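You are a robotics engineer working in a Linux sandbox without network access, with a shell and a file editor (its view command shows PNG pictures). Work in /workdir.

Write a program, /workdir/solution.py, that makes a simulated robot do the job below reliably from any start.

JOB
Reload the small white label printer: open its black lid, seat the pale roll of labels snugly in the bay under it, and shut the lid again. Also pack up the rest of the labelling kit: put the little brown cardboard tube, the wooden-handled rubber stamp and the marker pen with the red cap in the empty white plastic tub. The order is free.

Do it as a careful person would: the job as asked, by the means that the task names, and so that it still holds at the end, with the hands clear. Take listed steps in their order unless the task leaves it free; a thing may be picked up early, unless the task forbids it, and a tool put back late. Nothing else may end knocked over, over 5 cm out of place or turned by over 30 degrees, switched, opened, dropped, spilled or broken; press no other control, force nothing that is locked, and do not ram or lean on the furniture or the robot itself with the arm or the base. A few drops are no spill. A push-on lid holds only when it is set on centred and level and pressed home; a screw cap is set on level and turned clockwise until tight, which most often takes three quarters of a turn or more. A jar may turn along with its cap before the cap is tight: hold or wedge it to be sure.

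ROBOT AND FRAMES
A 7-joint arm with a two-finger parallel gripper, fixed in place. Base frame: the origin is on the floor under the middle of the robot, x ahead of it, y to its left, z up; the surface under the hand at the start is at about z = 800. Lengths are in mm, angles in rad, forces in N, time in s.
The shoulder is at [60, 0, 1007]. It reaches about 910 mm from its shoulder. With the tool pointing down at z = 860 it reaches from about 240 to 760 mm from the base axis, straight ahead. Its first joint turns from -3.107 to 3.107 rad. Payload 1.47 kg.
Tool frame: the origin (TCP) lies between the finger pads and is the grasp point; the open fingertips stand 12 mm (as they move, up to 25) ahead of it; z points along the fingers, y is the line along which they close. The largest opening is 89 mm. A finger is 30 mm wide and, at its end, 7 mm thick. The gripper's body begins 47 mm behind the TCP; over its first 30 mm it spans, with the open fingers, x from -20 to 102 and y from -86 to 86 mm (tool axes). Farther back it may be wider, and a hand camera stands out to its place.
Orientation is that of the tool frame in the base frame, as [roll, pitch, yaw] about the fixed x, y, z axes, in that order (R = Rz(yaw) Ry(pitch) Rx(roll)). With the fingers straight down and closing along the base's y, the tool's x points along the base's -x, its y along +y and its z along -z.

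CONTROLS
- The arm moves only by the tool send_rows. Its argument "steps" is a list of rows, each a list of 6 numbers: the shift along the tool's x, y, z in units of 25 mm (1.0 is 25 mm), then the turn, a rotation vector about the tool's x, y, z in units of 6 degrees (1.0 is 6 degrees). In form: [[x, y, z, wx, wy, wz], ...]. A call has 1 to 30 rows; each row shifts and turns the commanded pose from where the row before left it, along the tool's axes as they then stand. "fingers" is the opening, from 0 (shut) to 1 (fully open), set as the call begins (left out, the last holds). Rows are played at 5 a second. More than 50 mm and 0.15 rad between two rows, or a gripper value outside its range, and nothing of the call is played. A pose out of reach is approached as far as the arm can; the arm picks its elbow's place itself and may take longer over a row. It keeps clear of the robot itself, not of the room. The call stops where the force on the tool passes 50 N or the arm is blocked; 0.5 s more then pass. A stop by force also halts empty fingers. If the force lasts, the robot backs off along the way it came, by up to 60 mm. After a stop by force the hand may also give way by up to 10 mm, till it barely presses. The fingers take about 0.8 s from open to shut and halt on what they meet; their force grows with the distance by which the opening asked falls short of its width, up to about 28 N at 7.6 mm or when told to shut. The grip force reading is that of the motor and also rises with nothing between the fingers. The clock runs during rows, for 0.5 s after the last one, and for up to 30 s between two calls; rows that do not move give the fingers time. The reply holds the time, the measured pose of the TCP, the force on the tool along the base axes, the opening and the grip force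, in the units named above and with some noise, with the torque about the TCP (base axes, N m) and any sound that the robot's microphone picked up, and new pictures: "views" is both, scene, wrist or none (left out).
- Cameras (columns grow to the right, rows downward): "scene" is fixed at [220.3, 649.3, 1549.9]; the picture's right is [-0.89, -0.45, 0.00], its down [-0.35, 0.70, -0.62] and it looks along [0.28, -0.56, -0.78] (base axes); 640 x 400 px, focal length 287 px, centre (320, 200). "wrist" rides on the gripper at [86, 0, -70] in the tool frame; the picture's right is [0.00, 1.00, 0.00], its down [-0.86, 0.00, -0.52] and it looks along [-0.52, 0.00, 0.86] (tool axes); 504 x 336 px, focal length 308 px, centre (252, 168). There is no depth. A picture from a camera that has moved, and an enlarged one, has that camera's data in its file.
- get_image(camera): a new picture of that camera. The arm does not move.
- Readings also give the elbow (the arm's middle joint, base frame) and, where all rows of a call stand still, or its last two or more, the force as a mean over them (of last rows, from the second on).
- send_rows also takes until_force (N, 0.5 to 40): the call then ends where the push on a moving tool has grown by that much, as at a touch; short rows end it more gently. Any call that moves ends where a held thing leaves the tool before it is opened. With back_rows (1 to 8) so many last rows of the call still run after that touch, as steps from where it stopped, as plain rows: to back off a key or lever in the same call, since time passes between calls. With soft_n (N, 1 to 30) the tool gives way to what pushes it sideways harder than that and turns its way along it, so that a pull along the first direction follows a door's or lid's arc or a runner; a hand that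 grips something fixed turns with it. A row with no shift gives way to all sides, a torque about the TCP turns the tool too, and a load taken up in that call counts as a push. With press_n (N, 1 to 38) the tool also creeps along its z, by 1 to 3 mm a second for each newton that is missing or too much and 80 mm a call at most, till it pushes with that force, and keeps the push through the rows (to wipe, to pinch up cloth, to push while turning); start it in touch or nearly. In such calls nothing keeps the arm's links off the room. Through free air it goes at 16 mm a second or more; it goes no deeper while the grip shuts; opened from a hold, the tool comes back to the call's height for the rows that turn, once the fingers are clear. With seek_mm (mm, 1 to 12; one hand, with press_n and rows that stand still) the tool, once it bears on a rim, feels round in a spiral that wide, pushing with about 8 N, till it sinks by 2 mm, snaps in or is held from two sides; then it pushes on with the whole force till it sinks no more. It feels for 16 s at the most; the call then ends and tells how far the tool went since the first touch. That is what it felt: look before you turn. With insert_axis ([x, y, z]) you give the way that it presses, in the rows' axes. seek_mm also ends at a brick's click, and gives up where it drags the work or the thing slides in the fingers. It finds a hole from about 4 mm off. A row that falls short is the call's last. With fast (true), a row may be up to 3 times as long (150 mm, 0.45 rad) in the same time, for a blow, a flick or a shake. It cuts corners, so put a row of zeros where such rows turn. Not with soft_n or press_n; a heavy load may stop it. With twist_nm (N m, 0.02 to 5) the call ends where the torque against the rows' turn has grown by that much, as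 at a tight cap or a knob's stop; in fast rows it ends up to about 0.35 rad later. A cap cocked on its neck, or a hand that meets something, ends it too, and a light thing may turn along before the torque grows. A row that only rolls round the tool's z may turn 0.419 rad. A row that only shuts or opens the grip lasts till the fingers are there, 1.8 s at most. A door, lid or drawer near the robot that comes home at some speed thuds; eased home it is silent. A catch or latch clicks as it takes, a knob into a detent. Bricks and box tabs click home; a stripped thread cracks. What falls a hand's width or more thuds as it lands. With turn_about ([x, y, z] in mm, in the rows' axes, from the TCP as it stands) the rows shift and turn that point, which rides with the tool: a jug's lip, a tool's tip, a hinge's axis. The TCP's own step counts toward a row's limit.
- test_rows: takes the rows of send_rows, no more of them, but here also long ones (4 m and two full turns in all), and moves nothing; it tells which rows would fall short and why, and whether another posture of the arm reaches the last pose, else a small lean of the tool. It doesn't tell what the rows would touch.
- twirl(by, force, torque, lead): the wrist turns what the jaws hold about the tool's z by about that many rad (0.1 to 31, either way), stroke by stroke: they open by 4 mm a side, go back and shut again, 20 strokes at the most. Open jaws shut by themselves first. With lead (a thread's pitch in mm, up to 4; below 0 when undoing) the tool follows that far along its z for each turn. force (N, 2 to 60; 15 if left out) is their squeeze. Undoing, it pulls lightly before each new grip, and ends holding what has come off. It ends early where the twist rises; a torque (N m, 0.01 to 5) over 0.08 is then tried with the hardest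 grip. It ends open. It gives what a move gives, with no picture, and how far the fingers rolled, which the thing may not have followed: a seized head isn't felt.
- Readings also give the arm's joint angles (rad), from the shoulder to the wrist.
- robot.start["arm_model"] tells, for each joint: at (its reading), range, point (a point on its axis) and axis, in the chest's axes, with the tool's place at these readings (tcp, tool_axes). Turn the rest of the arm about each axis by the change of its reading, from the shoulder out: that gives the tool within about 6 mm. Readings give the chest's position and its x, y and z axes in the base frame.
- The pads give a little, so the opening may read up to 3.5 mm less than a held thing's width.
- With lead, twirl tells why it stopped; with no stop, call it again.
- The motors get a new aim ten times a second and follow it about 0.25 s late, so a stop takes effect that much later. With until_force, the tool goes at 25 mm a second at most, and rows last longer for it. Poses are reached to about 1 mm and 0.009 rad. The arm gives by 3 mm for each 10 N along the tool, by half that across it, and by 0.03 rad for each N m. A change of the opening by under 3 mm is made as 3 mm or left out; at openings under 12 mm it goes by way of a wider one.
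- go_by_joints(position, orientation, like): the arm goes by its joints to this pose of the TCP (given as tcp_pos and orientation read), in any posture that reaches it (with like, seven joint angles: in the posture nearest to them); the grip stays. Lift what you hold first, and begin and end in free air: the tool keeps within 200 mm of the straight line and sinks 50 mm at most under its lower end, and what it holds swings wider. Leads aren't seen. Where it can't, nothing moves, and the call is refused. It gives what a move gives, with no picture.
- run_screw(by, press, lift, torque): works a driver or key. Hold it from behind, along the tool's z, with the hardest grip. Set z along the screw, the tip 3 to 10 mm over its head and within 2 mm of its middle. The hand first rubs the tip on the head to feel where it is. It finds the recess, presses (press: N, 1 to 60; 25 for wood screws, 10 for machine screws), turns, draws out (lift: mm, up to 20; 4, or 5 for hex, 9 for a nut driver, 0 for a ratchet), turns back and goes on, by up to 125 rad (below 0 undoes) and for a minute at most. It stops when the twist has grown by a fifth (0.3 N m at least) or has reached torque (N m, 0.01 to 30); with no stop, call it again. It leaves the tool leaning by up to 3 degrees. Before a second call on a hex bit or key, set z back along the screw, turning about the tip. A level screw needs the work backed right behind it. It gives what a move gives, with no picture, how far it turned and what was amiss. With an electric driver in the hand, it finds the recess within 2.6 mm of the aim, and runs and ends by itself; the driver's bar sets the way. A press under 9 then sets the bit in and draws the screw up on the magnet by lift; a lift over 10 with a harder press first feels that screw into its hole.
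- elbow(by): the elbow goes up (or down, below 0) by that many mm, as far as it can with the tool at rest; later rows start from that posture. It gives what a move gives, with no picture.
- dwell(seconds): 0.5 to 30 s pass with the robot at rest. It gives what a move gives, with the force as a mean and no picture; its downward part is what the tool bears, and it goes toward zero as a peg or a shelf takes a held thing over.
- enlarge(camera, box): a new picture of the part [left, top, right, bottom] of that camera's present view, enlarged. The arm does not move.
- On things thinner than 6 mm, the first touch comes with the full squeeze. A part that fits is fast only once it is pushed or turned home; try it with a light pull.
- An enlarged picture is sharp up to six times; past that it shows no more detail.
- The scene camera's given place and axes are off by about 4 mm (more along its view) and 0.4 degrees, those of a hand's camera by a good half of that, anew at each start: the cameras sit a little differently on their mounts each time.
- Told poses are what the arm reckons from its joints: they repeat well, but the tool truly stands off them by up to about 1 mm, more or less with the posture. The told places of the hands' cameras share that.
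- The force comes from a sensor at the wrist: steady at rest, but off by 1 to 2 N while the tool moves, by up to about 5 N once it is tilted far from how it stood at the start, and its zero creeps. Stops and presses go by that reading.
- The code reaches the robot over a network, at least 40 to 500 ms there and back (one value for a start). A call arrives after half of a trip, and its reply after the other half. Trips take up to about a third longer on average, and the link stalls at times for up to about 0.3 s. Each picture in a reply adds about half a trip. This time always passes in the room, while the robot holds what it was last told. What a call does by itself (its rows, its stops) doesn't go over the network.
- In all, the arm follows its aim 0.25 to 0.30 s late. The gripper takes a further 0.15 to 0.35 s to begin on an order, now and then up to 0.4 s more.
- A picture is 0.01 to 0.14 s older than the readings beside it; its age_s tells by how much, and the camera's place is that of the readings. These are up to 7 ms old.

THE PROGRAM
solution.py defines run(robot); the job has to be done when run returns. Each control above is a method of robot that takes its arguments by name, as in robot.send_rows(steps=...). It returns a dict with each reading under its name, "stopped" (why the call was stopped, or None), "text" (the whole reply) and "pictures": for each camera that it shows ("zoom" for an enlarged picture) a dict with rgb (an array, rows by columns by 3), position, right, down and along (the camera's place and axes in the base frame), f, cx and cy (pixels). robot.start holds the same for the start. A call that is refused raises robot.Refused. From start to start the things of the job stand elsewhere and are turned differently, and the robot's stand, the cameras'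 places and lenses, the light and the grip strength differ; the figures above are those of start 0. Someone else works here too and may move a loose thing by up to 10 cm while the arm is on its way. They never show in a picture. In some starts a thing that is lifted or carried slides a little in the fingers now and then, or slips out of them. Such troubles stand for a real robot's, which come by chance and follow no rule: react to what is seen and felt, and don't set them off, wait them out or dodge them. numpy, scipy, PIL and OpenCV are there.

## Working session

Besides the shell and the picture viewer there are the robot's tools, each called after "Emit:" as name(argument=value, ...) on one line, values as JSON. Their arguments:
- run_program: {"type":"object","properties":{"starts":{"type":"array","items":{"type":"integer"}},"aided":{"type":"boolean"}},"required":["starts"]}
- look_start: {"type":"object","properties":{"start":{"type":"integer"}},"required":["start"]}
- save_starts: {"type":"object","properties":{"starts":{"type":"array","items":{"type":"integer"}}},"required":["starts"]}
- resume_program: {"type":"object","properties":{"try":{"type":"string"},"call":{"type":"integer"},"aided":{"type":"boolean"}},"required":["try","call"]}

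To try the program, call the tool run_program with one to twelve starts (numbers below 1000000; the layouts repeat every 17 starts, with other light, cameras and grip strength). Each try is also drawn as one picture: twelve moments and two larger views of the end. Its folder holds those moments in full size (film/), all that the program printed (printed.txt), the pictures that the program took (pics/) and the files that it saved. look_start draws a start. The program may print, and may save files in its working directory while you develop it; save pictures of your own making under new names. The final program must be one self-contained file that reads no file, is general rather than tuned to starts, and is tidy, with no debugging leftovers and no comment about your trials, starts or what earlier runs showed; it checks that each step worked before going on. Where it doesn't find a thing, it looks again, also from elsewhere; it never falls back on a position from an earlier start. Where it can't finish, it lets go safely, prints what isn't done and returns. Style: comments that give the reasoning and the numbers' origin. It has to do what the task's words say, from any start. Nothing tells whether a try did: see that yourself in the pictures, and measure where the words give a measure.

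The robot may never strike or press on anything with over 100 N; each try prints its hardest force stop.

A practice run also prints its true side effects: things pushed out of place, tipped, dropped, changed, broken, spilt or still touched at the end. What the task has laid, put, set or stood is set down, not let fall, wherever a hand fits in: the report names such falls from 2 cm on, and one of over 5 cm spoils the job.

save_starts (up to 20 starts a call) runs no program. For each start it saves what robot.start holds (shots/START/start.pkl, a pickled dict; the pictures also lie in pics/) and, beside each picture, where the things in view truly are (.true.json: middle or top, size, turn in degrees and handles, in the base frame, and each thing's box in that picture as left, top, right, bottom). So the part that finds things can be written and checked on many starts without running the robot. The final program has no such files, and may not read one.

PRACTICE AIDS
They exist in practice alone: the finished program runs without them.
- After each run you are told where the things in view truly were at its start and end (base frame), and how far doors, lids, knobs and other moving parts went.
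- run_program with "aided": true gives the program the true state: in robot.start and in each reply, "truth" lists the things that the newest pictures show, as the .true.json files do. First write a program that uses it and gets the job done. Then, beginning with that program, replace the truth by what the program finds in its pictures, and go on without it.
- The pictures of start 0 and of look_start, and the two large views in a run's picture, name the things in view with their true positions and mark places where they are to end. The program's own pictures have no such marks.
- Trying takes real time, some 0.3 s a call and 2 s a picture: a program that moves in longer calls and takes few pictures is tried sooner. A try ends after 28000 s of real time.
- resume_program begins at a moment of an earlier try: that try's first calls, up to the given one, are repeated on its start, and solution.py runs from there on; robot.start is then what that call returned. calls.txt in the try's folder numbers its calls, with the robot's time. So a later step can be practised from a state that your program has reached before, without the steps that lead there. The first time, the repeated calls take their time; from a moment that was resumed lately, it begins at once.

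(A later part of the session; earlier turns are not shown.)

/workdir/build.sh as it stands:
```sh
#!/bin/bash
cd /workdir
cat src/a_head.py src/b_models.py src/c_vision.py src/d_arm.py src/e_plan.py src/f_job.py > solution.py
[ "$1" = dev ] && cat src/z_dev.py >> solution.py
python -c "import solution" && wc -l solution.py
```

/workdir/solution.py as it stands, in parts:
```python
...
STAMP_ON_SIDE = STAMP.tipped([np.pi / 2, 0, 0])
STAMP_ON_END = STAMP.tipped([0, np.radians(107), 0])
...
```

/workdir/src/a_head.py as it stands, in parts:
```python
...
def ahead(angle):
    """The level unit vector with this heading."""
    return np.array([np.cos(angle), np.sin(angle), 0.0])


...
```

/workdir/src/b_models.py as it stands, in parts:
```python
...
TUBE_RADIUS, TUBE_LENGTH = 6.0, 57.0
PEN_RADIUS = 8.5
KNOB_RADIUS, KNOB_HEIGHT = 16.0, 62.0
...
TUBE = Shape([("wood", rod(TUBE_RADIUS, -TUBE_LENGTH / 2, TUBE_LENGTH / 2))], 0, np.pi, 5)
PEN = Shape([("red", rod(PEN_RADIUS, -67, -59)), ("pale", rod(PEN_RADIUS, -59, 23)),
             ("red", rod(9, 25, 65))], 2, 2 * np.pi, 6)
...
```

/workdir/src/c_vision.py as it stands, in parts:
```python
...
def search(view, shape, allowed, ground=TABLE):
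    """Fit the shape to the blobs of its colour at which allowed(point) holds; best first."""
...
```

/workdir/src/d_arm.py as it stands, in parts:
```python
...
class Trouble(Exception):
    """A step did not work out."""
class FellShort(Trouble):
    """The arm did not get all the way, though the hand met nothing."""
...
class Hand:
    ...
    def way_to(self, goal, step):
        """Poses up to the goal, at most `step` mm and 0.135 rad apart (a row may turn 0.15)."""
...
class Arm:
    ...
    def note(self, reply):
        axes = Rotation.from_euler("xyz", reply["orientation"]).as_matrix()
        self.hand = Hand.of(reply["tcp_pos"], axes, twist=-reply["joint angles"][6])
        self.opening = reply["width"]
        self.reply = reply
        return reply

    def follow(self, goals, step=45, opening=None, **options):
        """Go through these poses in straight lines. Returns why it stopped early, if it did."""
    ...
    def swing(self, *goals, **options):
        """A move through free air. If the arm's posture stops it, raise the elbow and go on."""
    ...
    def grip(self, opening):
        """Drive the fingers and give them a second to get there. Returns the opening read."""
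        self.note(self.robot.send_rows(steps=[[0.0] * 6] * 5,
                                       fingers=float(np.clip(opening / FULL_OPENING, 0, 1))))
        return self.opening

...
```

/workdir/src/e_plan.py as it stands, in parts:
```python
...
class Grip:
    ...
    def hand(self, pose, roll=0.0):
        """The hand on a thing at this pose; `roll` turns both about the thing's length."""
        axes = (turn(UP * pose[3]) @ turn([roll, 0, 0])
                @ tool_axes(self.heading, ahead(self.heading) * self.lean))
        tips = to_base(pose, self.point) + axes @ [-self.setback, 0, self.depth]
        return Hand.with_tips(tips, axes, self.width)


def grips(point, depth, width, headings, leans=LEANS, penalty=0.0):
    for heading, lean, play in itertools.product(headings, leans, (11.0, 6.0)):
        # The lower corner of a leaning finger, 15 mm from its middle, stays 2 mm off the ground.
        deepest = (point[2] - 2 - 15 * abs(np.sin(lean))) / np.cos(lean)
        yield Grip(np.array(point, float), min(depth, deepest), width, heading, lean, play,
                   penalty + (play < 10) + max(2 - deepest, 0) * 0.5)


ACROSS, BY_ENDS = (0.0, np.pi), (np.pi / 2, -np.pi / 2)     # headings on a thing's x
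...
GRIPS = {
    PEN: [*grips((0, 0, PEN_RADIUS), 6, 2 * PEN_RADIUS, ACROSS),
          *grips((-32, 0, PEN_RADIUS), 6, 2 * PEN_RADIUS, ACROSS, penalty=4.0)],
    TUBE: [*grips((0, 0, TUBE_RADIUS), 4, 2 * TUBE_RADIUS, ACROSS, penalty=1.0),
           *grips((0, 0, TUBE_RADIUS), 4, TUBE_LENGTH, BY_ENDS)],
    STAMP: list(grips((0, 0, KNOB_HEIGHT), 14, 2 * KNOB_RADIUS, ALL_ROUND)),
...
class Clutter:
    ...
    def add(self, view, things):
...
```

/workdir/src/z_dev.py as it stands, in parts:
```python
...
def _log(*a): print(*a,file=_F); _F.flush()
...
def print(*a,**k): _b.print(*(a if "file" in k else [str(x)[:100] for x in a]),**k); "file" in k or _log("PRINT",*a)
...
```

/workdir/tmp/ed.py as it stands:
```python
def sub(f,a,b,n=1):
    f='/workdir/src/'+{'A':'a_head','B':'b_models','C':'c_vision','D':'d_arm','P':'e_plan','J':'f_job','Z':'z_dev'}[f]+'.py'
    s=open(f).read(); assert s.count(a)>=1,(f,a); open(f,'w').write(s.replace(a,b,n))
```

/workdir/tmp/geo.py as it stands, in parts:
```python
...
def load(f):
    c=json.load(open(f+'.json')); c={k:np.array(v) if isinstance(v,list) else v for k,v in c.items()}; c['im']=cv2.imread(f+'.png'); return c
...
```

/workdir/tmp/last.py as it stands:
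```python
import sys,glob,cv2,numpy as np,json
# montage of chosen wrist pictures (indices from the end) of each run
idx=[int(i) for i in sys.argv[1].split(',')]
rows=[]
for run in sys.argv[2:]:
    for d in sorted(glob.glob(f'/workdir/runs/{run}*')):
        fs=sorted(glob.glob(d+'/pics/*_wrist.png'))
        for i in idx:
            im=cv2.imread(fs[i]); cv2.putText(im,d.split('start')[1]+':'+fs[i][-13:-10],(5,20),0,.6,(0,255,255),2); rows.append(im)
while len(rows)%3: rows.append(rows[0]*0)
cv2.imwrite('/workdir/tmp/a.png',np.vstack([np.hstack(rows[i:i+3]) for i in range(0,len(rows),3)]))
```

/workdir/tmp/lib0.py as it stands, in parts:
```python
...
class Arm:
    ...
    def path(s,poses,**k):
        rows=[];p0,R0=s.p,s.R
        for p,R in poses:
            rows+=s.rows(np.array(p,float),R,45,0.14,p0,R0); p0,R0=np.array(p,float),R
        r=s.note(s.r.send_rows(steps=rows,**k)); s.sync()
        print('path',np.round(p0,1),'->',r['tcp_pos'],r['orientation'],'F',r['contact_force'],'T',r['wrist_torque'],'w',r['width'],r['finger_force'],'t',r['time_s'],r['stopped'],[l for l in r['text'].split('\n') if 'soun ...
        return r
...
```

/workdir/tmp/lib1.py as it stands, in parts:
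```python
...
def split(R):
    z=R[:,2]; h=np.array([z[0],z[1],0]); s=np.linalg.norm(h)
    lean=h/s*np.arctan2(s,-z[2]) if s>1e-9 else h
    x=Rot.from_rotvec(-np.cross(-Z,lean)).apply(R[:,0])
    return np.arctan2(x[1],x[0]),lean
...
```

View /workdir/tmp/a.png

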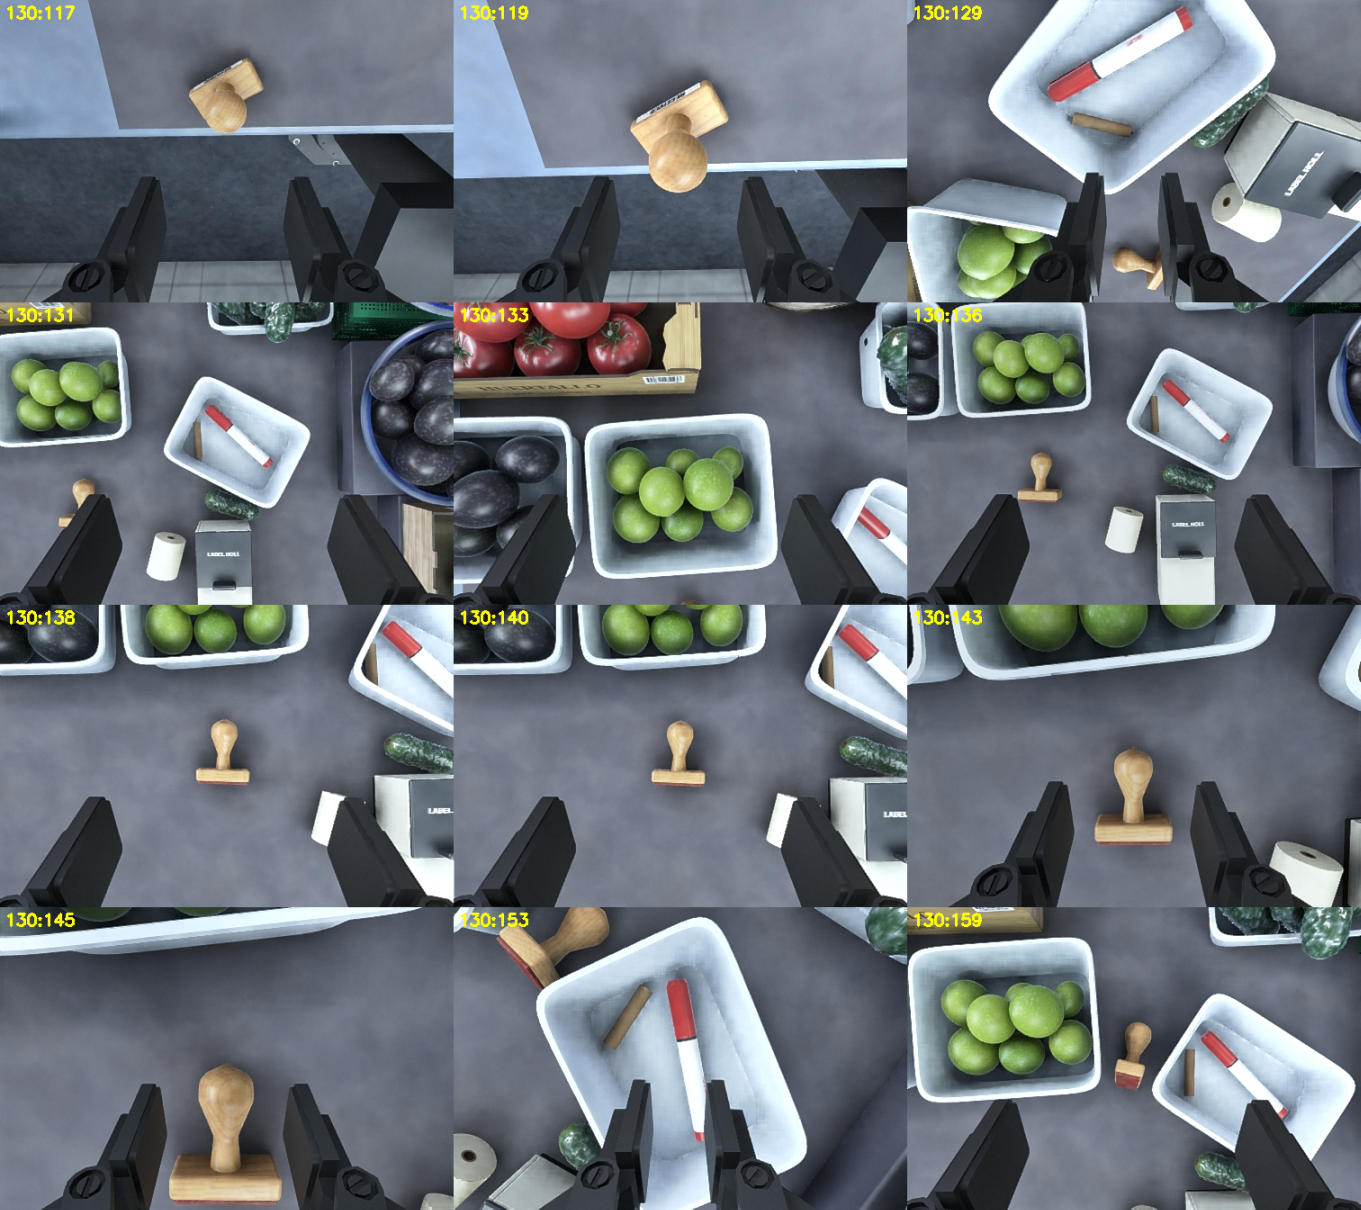

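```bash
cd /workdir && python tmp/last.py 51,52,56,57,61,62,66,67,72 032_start130 && python -c "
import cv2,numpy as np
cv2.imwrite('/workdir/tmp/a.png',cv2.resize(cv2.imread('/workdir/tmp/a.png'),None,fx=.9,fy=.9,interpolation=cv2.INTER_AREA))"; ./build.sh dev
```

```text
1613 solution.py
```

View /workdir/tmp/a.png

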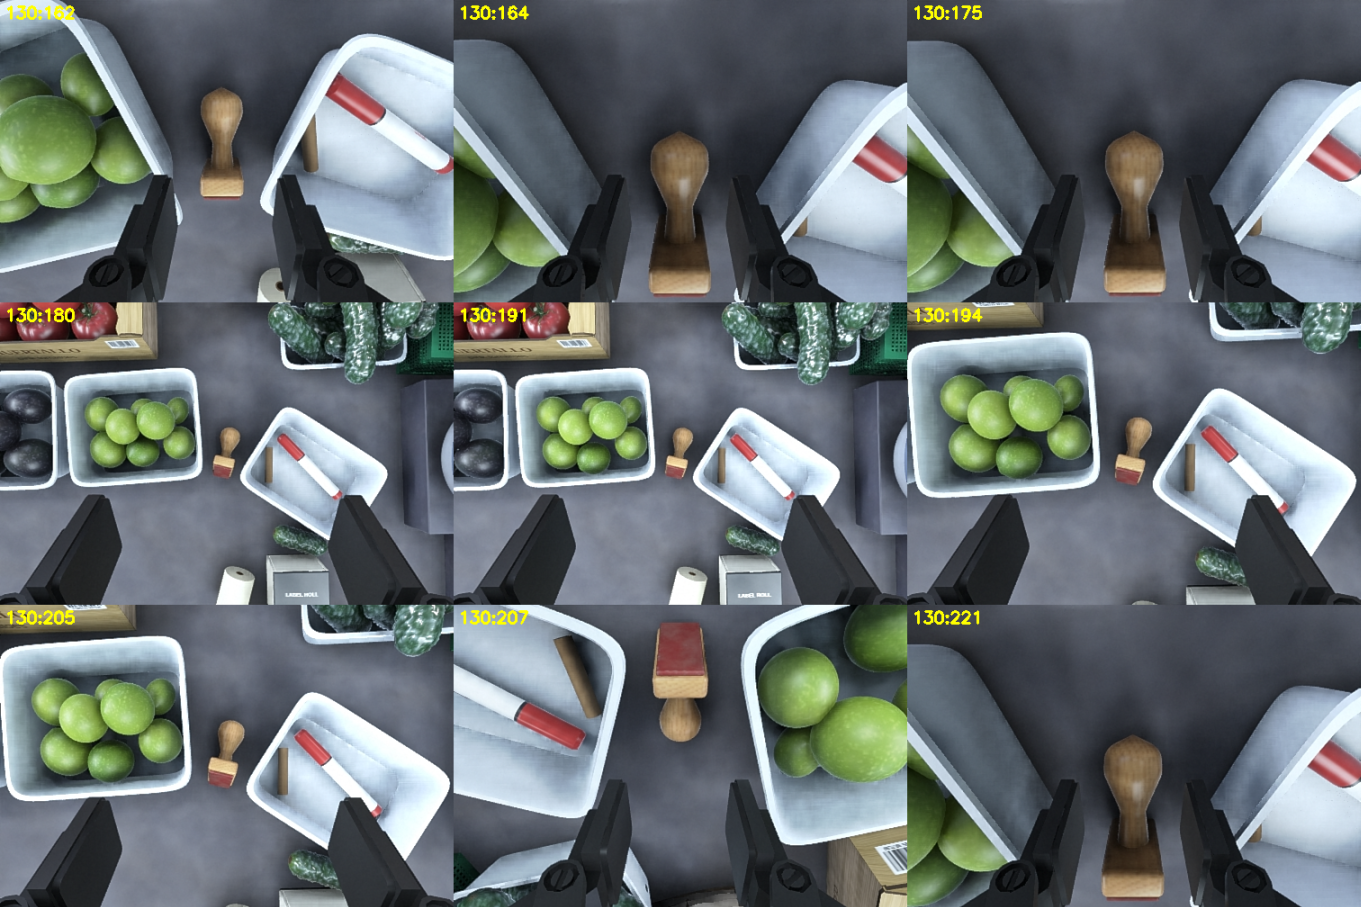

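Emit:
run_program(starts=[130,135], aided=true)

```text
start 130: the program ran to its end; ended at 422 s after 218 calls; force stops 0; side effects: none; picture: runs/033_start130/film.png
truly, at the start (base frame, mm): label roll lid middle [506.0, 82.0, 876.0], turned to -0.0 degrees (shut 0.0, open 105.0); label roll middle [497.0, 173.0, 824.0], turned -14.0 degrees; spent roll core middle [527.0, 285.0, 806.0], turned 102.0 degrees; empty white tub middle [673.0, 63.0, 830.0], turned -117.0 degrees; rubber stamp middle [367.0, 479.0, 839.0], turned 120.0 degrees; marker pen middle [496.0, 546.0, 809.0], turned 89.0 degrees; water mister trigger middle [437.0, 720.0, 980.0], turned to -0.0 degrees (shut 0.0, open 20.0)
truly, at the end (base frame, mm): label roll lid middle [507.0, 84.0, 876.0], turned to 0.0 degrees (shut 0.0, open 105.0); spent roll core middle [679.0, 109.0, 810.0], turned -178.0 degrees; empty white tub middle [673.0, 64.0, 830.0], turned -117.0 degrees; rubber stamp middle [659.0, 48.0, 833.0], turned 158.0 degrees; marker pen middle [686.0, 57.0, 812.0], turned 48.0 degrees; label printer middle [458.0, 82.0, 836.0], turned -88.0 degrees; dark cucumber middle [575.0, 70.0, 818.0], turned -106.0 degrees; avocado middle [651.0, -145.0, 942.0], turned -136.0 degrees; avocado middle [692.0, -145.0, 977.0], turned 81.0 degrees; avocado middle [701.0, -123.0, 921.0], turned 114.0 degrees; avocado middle [737.0, -104.0, 955.0], turned 92.0 degrees; avocado middle [620.0, -195.0, 953.0], turned 123.0 degrees; lime middle [731.0, 259.0, 829.0], turned 174.0 degrees; avocado middle [730.0, -154.0, 958.0], turned 83.0 degrees; lime middle [718.0, 317.0, 828.0], turned -140.0 degrees; lime middle [761.0, 289.0, 856.0], turned -168.0 degrees
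truly, parts that move: label roll lid turns from 0 (shut) to 105 (open) degrees: -0 at the start, -0 to 101.6 on the way, 0 at the end; water mister trigger turns from 0 (shut) to 20 (open) degrees: -0 at the start, -0 to -0 on the way, -0 at the end
Trouble: the tube has been moved
Trouble: the stamp slipped out
Trouble: the stamp slipped out
Done.

start 135: the program ran to its end; ended at 342 s after 174 calls; force stops 0; side effects: none; picture: runs/033_start135/film.png
truly, at the start (base frame, mm): label roll lid middle [535.0, -8.0, 876.0], turned to -0.0 degrees (shut 0.0, open 105.0); label roll middle [487.0, 215.0, 824.0], turned 101.0 degrees; spent roll core middle [588.0, 248.0, 806.0], turned 81.0 degrees; empty white tub middle [710.0, -57.0, 830.0], turned -70.0 degrees; rubber stamp middle [451.0, 87.0, 839.0], turned 140.0 degrees; marker pen middle [466.0, 417.0, 809.0], turned -33.0 degrees; lettuce middle [455.0, -376.0, 920.0], turned 84.0 degrees; avocado middle [612.0, -298.0, 953.0], turned 116.0 degrees; avocado middle [649.0, -253.0, 942.0], turned -144.0 degrees; avocado middle [690.0, -257.0, 977.0], turned 74.0 degrees; avocado middle [670.0, -318.0, 955.0], turned 95.0 degrees; avocado middle [640.0, -305.0, 905.0], turned -84.0 degrees; label printer middle [486.0, -3.0, 836.0], turned -96.0 degrees; avocado middle [702.0, -237.0, 921.0], turned 106.0 degrees; avocado middle [727.0, -271.0, 958.0], turned 75.0 degrees; avocado middle [741.0, -222.0, 955.0], turned 85.0 degrees
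truly, at the end (base frame, mm): label roll lid middle [535.0, -6.0, 876.0], turned to -0.0 degrees (shut 0.0, open 105.0); spent roll core middle [698.0, -72.0, 810.0], turned 125.0 degrees; empty white tub middle [710.0, -57.0, 830.0], turned -70.0 degrees; rubber stamp middle [727.0, -9.0, 843.0], turned 110.0 degrees; marker pen middle [716.0, -54.0, 813.0], turned -55.0 degrees; label printer middle [486.0, -1.0, 836.0], turned -95.0 degrees; avocado middle [649.0, -253.0, 942.0], turned -144.0 degrees; avocado middle [690.0, -257.0, 977.0], turned 74.0 degrees; dark cucumber middle [633.0, -186.0, 816.0], turned -13.0 degrees; avocado middle [702.0, -237.0, 921.0], turned 106.0 degrees; avocado middle [741.0, -222.0, 955.0], turned 85.0 degrees; avocado middle [727.0, -271.0, 958.0], turned 75.0 degrees; avocado middle [670.0, -318.0, 955.0], turned 95.0 degrees; deep enamel bowl middle [698.0, -304.0, 898.0], turned 84.0 degrees; lettuce middle [455.0, -376.0, 920.0], turned 84.0 degrees; avocado middle [737.0, -325.0, 946.0], turned 68.0 degrees
truly, parts that move: label roll lid turns from 0 (shut) to 105 (open) degrees: -0 at the start, -0 to 103.8 on the way, -0 at the end; water mister trigger turns from 0 (shut) to 20 (open) degrees: -0 at the start, -0 to -0 on the way, -0 at the end
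Done.
```

```bash
cd /workdir && grep -n "PRINT\|SETDOWN" runs/033_start130/log.txt; python - <<'E'
import re
L=open('/workdir/runs/033_start130/log.txt').read().split('\n')
for i,l in enumerate(L):
    if 'slipped' in l or 'SETDOWN stamp' in l:
        print('\n'.join(re.sub(r' q\[.*?\]','',x)[:150] for x in L[i-9:i+1] if 'FIT' not in x or 'stamp' in x)); print()
E
```

```text
104:SETDOWN pen [674.8  56.2 833.6]
130:PRINT Trouble: the tube has been moved
155:SETDOWN tube [675.1 101.2 833.2]
189:PRINT Trouble: the stamp slipped out
219:PRINT Trouble: the stamp slipped out
250:SETDOWN stamp [651.9  26.4 832.6]
307:SETDOWN roll [506.   84.2 893.4]
361:PRINT Done.
t196.9 tcp[367.7 475.7 871.9] h91 l[ 0. 12.] F[0.4, -0.8, 0.2] w53.7 g0.1 
t199.4 tcp[367.  475.9 872. ] h91 l[ 0. 12.] F[0.1, -0.5, -0.5] w31.2 g21.8 
t200.7 tcp[367.  475.8 903.2] h91 l[-0. 12.] F[0.2, -0.6, -0.6] w31.2 g21.8 
t202.1 tcp[367.3 475.7 903.1] h91 l[-0. 12.] F[0.2, -0.2, -0.7] w31.2 g22.3  out of reach, approached as far as the arm can=row 1
t204.6 tcp[557.3 182.7 969.8] h40 l[8. 7.] F[0.3, -0.3, -0.6] w24.0 g0.1 stopped in row 10: the held thing left the tool; the command stopped in row 1
t205.6 tcp[557.3 182.6 970. ] h40 l[8. 7.] F[0.2, -0.4, -0.2] w24.0 g0.0  out of reach, approached as far as the arm can=row 1
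t208.0 tcp[637.4  55.8 985.7] h18 l[11.  4.] F[0.4, -0.4, -0.1] w24.0 g0.1 
t208.8 tcp[637.6  55.9 985.7] h18 l[11.  4.] F[0.3, -0.4, -0.3] w24.0 g0.0 
LOOK 41 mat [ 4.84 -0.05 -0.11] 
PRINT Trouble: the stamp slipped out

LOOK 46 mat [ 4.85 -0.05 -0.11] 
t235.8 tcp[587.  357.4 830.9] h63 l[11. 21.] F[0.2, -0.2, -0.4] w54.0 g0.0 
t238.6 tcp[587.  357.5 830.8] h63 l[11. 21.] F[0.4, -0.2, -0.1] w30.3 g17.1 
t239.5 tcp[586.8 356.6 860.1] h63 l[11. 22.] F[0.3, -0.3, -1.1] w30.3 g17.0 
t241.6 tcp[641.2 175.8 923.1] h45 l[16. 17.] F[0.3, 0.3, -0.8] w24.0 g0.0 stopped in row 6: the held thing left the tool; the commande stopped in row 
t242.6 tcp[641.7 175.3 923.5] h45 l[16. 17.] F[0.3, -0.3, -0.3] w24.0 g0.1  out of reach, approached as far as the arm can=row 1
t244.8 tcp[676.3  55.  943.6] h33 l[20. 13.] F[0.7, -0.3, -0.3] w24.0 g0.0 
t245.6 tcp[676.1  55.4 943.7] h33 l[20. 13.] F[0.7, -0.5, -0.3] w24.0 g0.0 
LOOK 47 mat [ 4.81 -0.06 -0.11] 
PRINT Trouble: the stamp slipped out

t270.7 tcp[588.3 362.5 828.5] h124 l[-0. -0.] F[0.8, -0.6, 0.2] w31.2 g21.9 
t271.7 tcp[588.3 362.3 858.2] h124 l[0. 0.] F[0.3, -0.2, -0.6] w31.2 g22.2 
t278.7 tcp[647.3  58.  937.6] h-94 l[-0.  0.] F[0.1, -0.2, -0.4] w31.2 g21.8 
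t280.1 tcp[652.2  26.5 943.1] h-116 l[-0. -0.] F[0.5, -0.1, -0.5] w31.2 g21.9 
t281.0 tcp[652.1  26.6 943. ] h-116 l[-0. -0.] F[0.3, 0.0, -0.4] w31.2 g21.8 
LOOK 53 mat [ 4.81 -0.05 -0.11] in hand [-20.9  -0.6  13.9]
t282.1 tcp[652.   27.2 897.6] h-117 l[ 0. -0.] F[0.2, -0.2, -0.5] w31.2 g21.8 
t282.9 tcp[651.7  27.1 897.4] h-117 l[-0. -0.] F[0.3, -0.1, -0.7] w31.2 g21.9 
LOOK 54 mat [ 4.81 -0.05 -0.11] in hand [-20.7  -1.1  13.3]
SETDOWN stamp [651.9  26.4 832.6]
```

```bash
cd /workdir && python - <<'E'
import re,glob
for f in sorted(glob.glob('runs/*/log.txt')):
    L=open(f).read().split('\n')
    for i,l in enumerate(L):
        if 'left the tool' in l:
            prev=[x for x in L[:i] if x.startswith('t')]
            j=len(prev)-1
            g=lambda x: float(re.search(r' g([\d.]+)',x).group(1))
            while g(prev[j-1])>5: j-=1
            T=lambda x: float(x.split()[0][1:])
            tcp=lambda x: re.search(r'tcp\[(.*?)\]',x).group(1)
            print(f[5:18],'held %.1fs'%(T(l)-T(prev[j])),re.search(r'w[\d.]+ g[\d.]+',prev[j]).group(0),'->',re.search(r'w[\d.]+ g[\d.]+',prev[-1]).group(0),'from',tcp(prev[j]),'at',tcp(l),re.search(r'row \d+',l).group(0))
print(len(glob.glob('runs/*/log.txt')))
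E
grep -l "slipped\|stayed" runs/*/printed.txt | while read f; do echo $f $(grep -o "the [a-z]* \(slipped\|stayed\)" $f | cut -d' ' -f2); done
```

```text
013_start20/l held 3.9s w31.1 g16.4 -> w31.1 g16.2 from 389.7 329.1 872.2 at 573.2  69.6 977.  row 9
013_start20/l held 57.2s w56.8 g21.2 -> w56.8 g16.3 from 591.1 212.7 858.7 at  560.7  -23.  1009.8 row 6
014_start21/l held 95.9s w11.9 g22.7 -> w11.9 g22.7 from 617.9 168.2 829.3 at  402.6  -67.  1156.2 row 5
018_start23/l held 2.4s w56.8 g26.1 -> w56.8 g25.5 from 329.4 290.4 858.  at 446.5 223.1 947.5 row 6
020_start19/l held 3.4s w56.8 g27.8 -> w56.8 g27.6 from 578.7 127.2 855.8 at 487.2  70.2 949.6 row 9
020_start40/l held 2.0s w16.7 g19.1 -> w14.8 g1.1 from 443.6 400.1 829.5 at 443.3 399.2 870.3 row 1
022_start44/l held 4.8s w55.9 g21.5 -> w55.9 g21.5 from 522.9 -13.8 826.3 at 570.7 -13.4 938.4 row 9
023_start42/l held 2.5s w56.8 g27.1 -> w56.8 g27.0 from 390.3 435.6 858.7 at 413.7 323.4 927.6 row 4
024_start47/l held 2.8s w57.1 g20.9 -> w57.1 g20.2 from 490.8 248.2 858.7 at 493.8 108.7 948.1 row 6
033_start130/ held 5.2s w31.2 g21.8 -> w31.2 g22.3 from 367.  475.9 872.  at 557.3 182.7 969.8 row 10
033_start130/ held 3.0s w30.3 g17.1 -> w30.3 g17.0 from 587.  357.5 830.8 at 641.2 175.8 923.1 row 6
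70
runs/018_start23/printed.txt roll
runs/020_start19/printed.txt roll
runs/020_start40/printed.txt pen
runs/022_start44/printed.txt tube
runs/023_start42/printed.txt roll
runs/024_start47/printed.txt roll
runs/030_start120/printed.txt stamp
runs/032_start130/printed.txt stamp stamp
runs/032_start135/printed.txt stamp stamp
runs/033_start130/printed.txt stamp stamp
```

```bash
cd /workdir/tmp && cat ed.py ../setup.sh && python - <<'E'
import sys; sys.path.insert(0,'..')
from solution import *
for s in (STAMP_ON_SIDE,STAMP_ON_END):
    print(s.parts[0][1].round(1).tolist()); print(s.parts[1][1].mean(0).round(1), s.parts[2][1][48:72].mean(0).round(1))
E
grep -ho "stopped in row [0-9]*: [a-z ']*" ../runs/*/log.txt | sed 's/[0-9]//g' | cut -c1-52| sort | uniq -c
```

```text
def sub(f,a,b,n=1):
    f='/workdir/src/'+{'A':'a_head','B':'b_models','C':'c_vision','D':'d_arm','P':'e_plan','J':'f_job','Z':'z_dev'}[f]+'.py'
    s=open(f).read(); assert s.count(a)>=1,(f,a); open(f,'w').write(s.replace(a,b,n))
#!/bin/bash
cd /workdir; ./build.sh dev
python - "$1" <<'P'
import sys
s=open('/workdir/solution.py').read().replace('# ---- development hook','SETUP=%r\n# ---- development hook'%sys.argv[1])
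open('/workdir/solution.py','w').write(s)
P
[[-30.0, 37.5, 2.0], [-30.0, 22.5, 2.0], [-30.0, 37.5, 30.0], [-30.0, 22.5, 30.0], [30.0, 37.5, 2.0]
PRINT [[-30.0, 37.5, 2.0], [-30.0, 22.5, 2.0], [-30.0, 37.5, 30.0], [-30.0, 22.5, 30.0], [30.0, 37.5, 2.0], [30.0, 22.5, 2.0], [30.0, 37.5, 30.0], [30.0, 22.5, 30.0]]
      1 stopped in row : the arm was blocked 
    330 stopped in row : the force on the tool changed by as
      1 stopped in row : the force on the tool passed its li
     11 stopped in row : the held thing left the toolTraceback (most recent call last):
  File "<stdin>", line 4, in <module>
  File "/workdir/tmp/../solution.py", line 1566, in print
    def print(*a,**k): _b.print(*(a if "file" in k else [str(x)[:100] for x in a]),**k); "file" in k or _log("PRINT",*a)
                                                                                                        ~~~~^^^^^^^^^^^^
  File "/workdir/tmp/../solution.py", line 1524, in _log
    def _log(*a): print(*a,file=_F); _F.flush()
                                     ^^^^^^^^
AttributeError: 'NoneType' object has no attribute 'flush'
```

```bash
cd /workdir/tmp && cp -r ../src ../src_v30 && python - <<'E'
from ed import sub
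sub('D','''        stop = self.follow(goals, **options)
        if stop and "force" not in stop:
            self.note(self.robot.elbow(by=200))
            stop = self.follow(goals[-2:], step=20, **options)
        if stop:
            raise (Trouble if "force" in stop else FellShort)(f"a move ended early: {stop}")
''','''        for again in (False, True):
            if again:
                self.note(self.robot.elbow(by=200))
                goals, options["step"] = goals[-2:], 20
            stop = self.follow(goals, **options)
            if not stop:
                return
            if "force" in stop or "held thing left" in stop:
                raise Trouble(f"a move ended early: {stop}")
        raise FellShort(f"a move ended early: {stop}")
''')
sub('D','''                return reply["stopped"]
''','''                return reply["stopped"].split(";")[0]
''')
sub('P','''    PEN: [*grips((0, 0, PEN_RADIUS), 6, 2 * PEN_RADIUS, ACROSS),
          *grips((-32, 0, PEN_RADIUS), 6, 2 * PEN_RADIUS, ACROSS, penalty=4.0)],
    TUBE: [*grips((0, 0, TUBE_RADIUS), 4, 2 * TUBE_RADIUS, ACROSS, penalty=1.0),
           *grips((0, 0, TUBE_RADIUS), 4, TUBE_LENGTH, BY_ENDS)],
''','''    PEN: [grip for x in (0, -32, 40) for grip in
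          grips((x, 0, PEN_RADIUS), 6, 2 * PEN_RADIUS, ACROSS, penalty=abs(x) / 8)],
    TUBE: [*grips((0, 0, TUBE_RADIUS), 4, 2 * TUBE_RADIUS, ACROSS, penalty=1.0),
           *grips((0, 0, TUBE_RADIUS), 4, TUBE_LENGTH, BY_ENDS),
           # Along a wall, only the fingers' corners get at its ends.
           *(replace(grip, setback=side) for side in (-12, 12) for grip in
             grips((0, 0, TUBE_RADIUS), 4, TUBE_LENGTH, BY_ENDS, [0.0], penalty=12.0))],
''')
sub('P','''for fallen, headings in ((STAMP_ON_SIDE, BY_ENDS), (STAMP_ON_END, ACROSS)):
    knob = fallen.parts[2][1][48:72].mean(0)        # the middle of the knob's widest disc
    GRIPS[fallen] = list(grips(knob, 12, 2 * KNOB_RADIUS, headings))
''','''

def fallen_stamp_grips(shape, along, crosswise):
    """By the round knob or, where it lies lengthwise in a gap, by an end of the flat block."""
    block, _, handle = (points for _, points in shape.parts)
    knob = handle[48:72].mean(0)        # the middle of its widest disc
    yield from grips(knob, 12, 2 * KNOB_RADIUS, along)
    yield from grips(knob, 12, 2 * KNOB_RADIUS, np.add.outer(along, (-0.5, 0.5)).flat, penalty=4.0)
    for end in (block[:4].mean(0), block[4:].mean(0)):
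        if end[2] > 10:                 # not the end that it rests on
            yield from grips(0.9 * end + 0.1 * block.mean(0), 12, 17.0, crosswise, penalty=6.0)


GRIPS[STAMP_ON_SIDE] = list(fallen_stamp_grips(STAMP_ON_SIDE, BY_ENDS, ACROSS))
GRIPS[STAMP_ON_END] = list(fallen_stamp_grips(STAMP_ON_END, ACROSS, BY_ENDS))
''')
sub('P','''            kind = (grip.width, grip.lean, grip.point[0] * np.cos(grip.heading))''',
'''            kind = (grip.width, grip.lean, round(grip.point @ ahead(grip.heading)))''')
sub('J','''        self.arm.swing(*ends, goal, opening=opening)''',
'''        # A load goes at half speed, so that it does not roll far if it falls.
        self.arm.swing(*ends, goal, opening=opening, step=22 if self.load else 45)''')
sub('Z','''if 'SETUP' in globals():''','''if 'DROPS' in globals().get('SETUP',''):
    import sys as _sys
    _left=dict(pen=2,tube=2,stamp=2,roll=2); _swing=Arm.swing; _rng=np.random.default_rng()
    def _swing2(self,*goals,**o):
        f=_sys._getframe(2); job=f.f_locals.get('self')
        if f.f_code.co_name in ('pack','put_roll_in','carry') and job.load and _left[job.load.name]>0:
            _left[job.load.name]-=1
            way=[self.hand]
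            for g in goals: way+=way[-1].way_to(g,o['step'])
            k=int(_rng.uniform(0.3,0.95)*len(way)); self.follow(way[1:k+1])
            _log('DROP',job.load.name,self.hand.tcp.round())
            self.follow(way[k+1:k+3] or way[-1:],opening=job.load.grip.width+10); self.grip(job.load.grip.width+10)
            raise Trouble('drop')
        _swing(self,*goals,**o)
    Arm.swing=_swing2
    def print(*a,**k):
        if 'file' in k: return _b.print(*a,**k)
        _log('PRINT',*a)
        if 'Trouble' not in a[0]: _b.print(*a)
elif 'SETUP' in globals():''')
E
cd .. && ./setup.sh DROPS
```

```text
1652 solution.py
```

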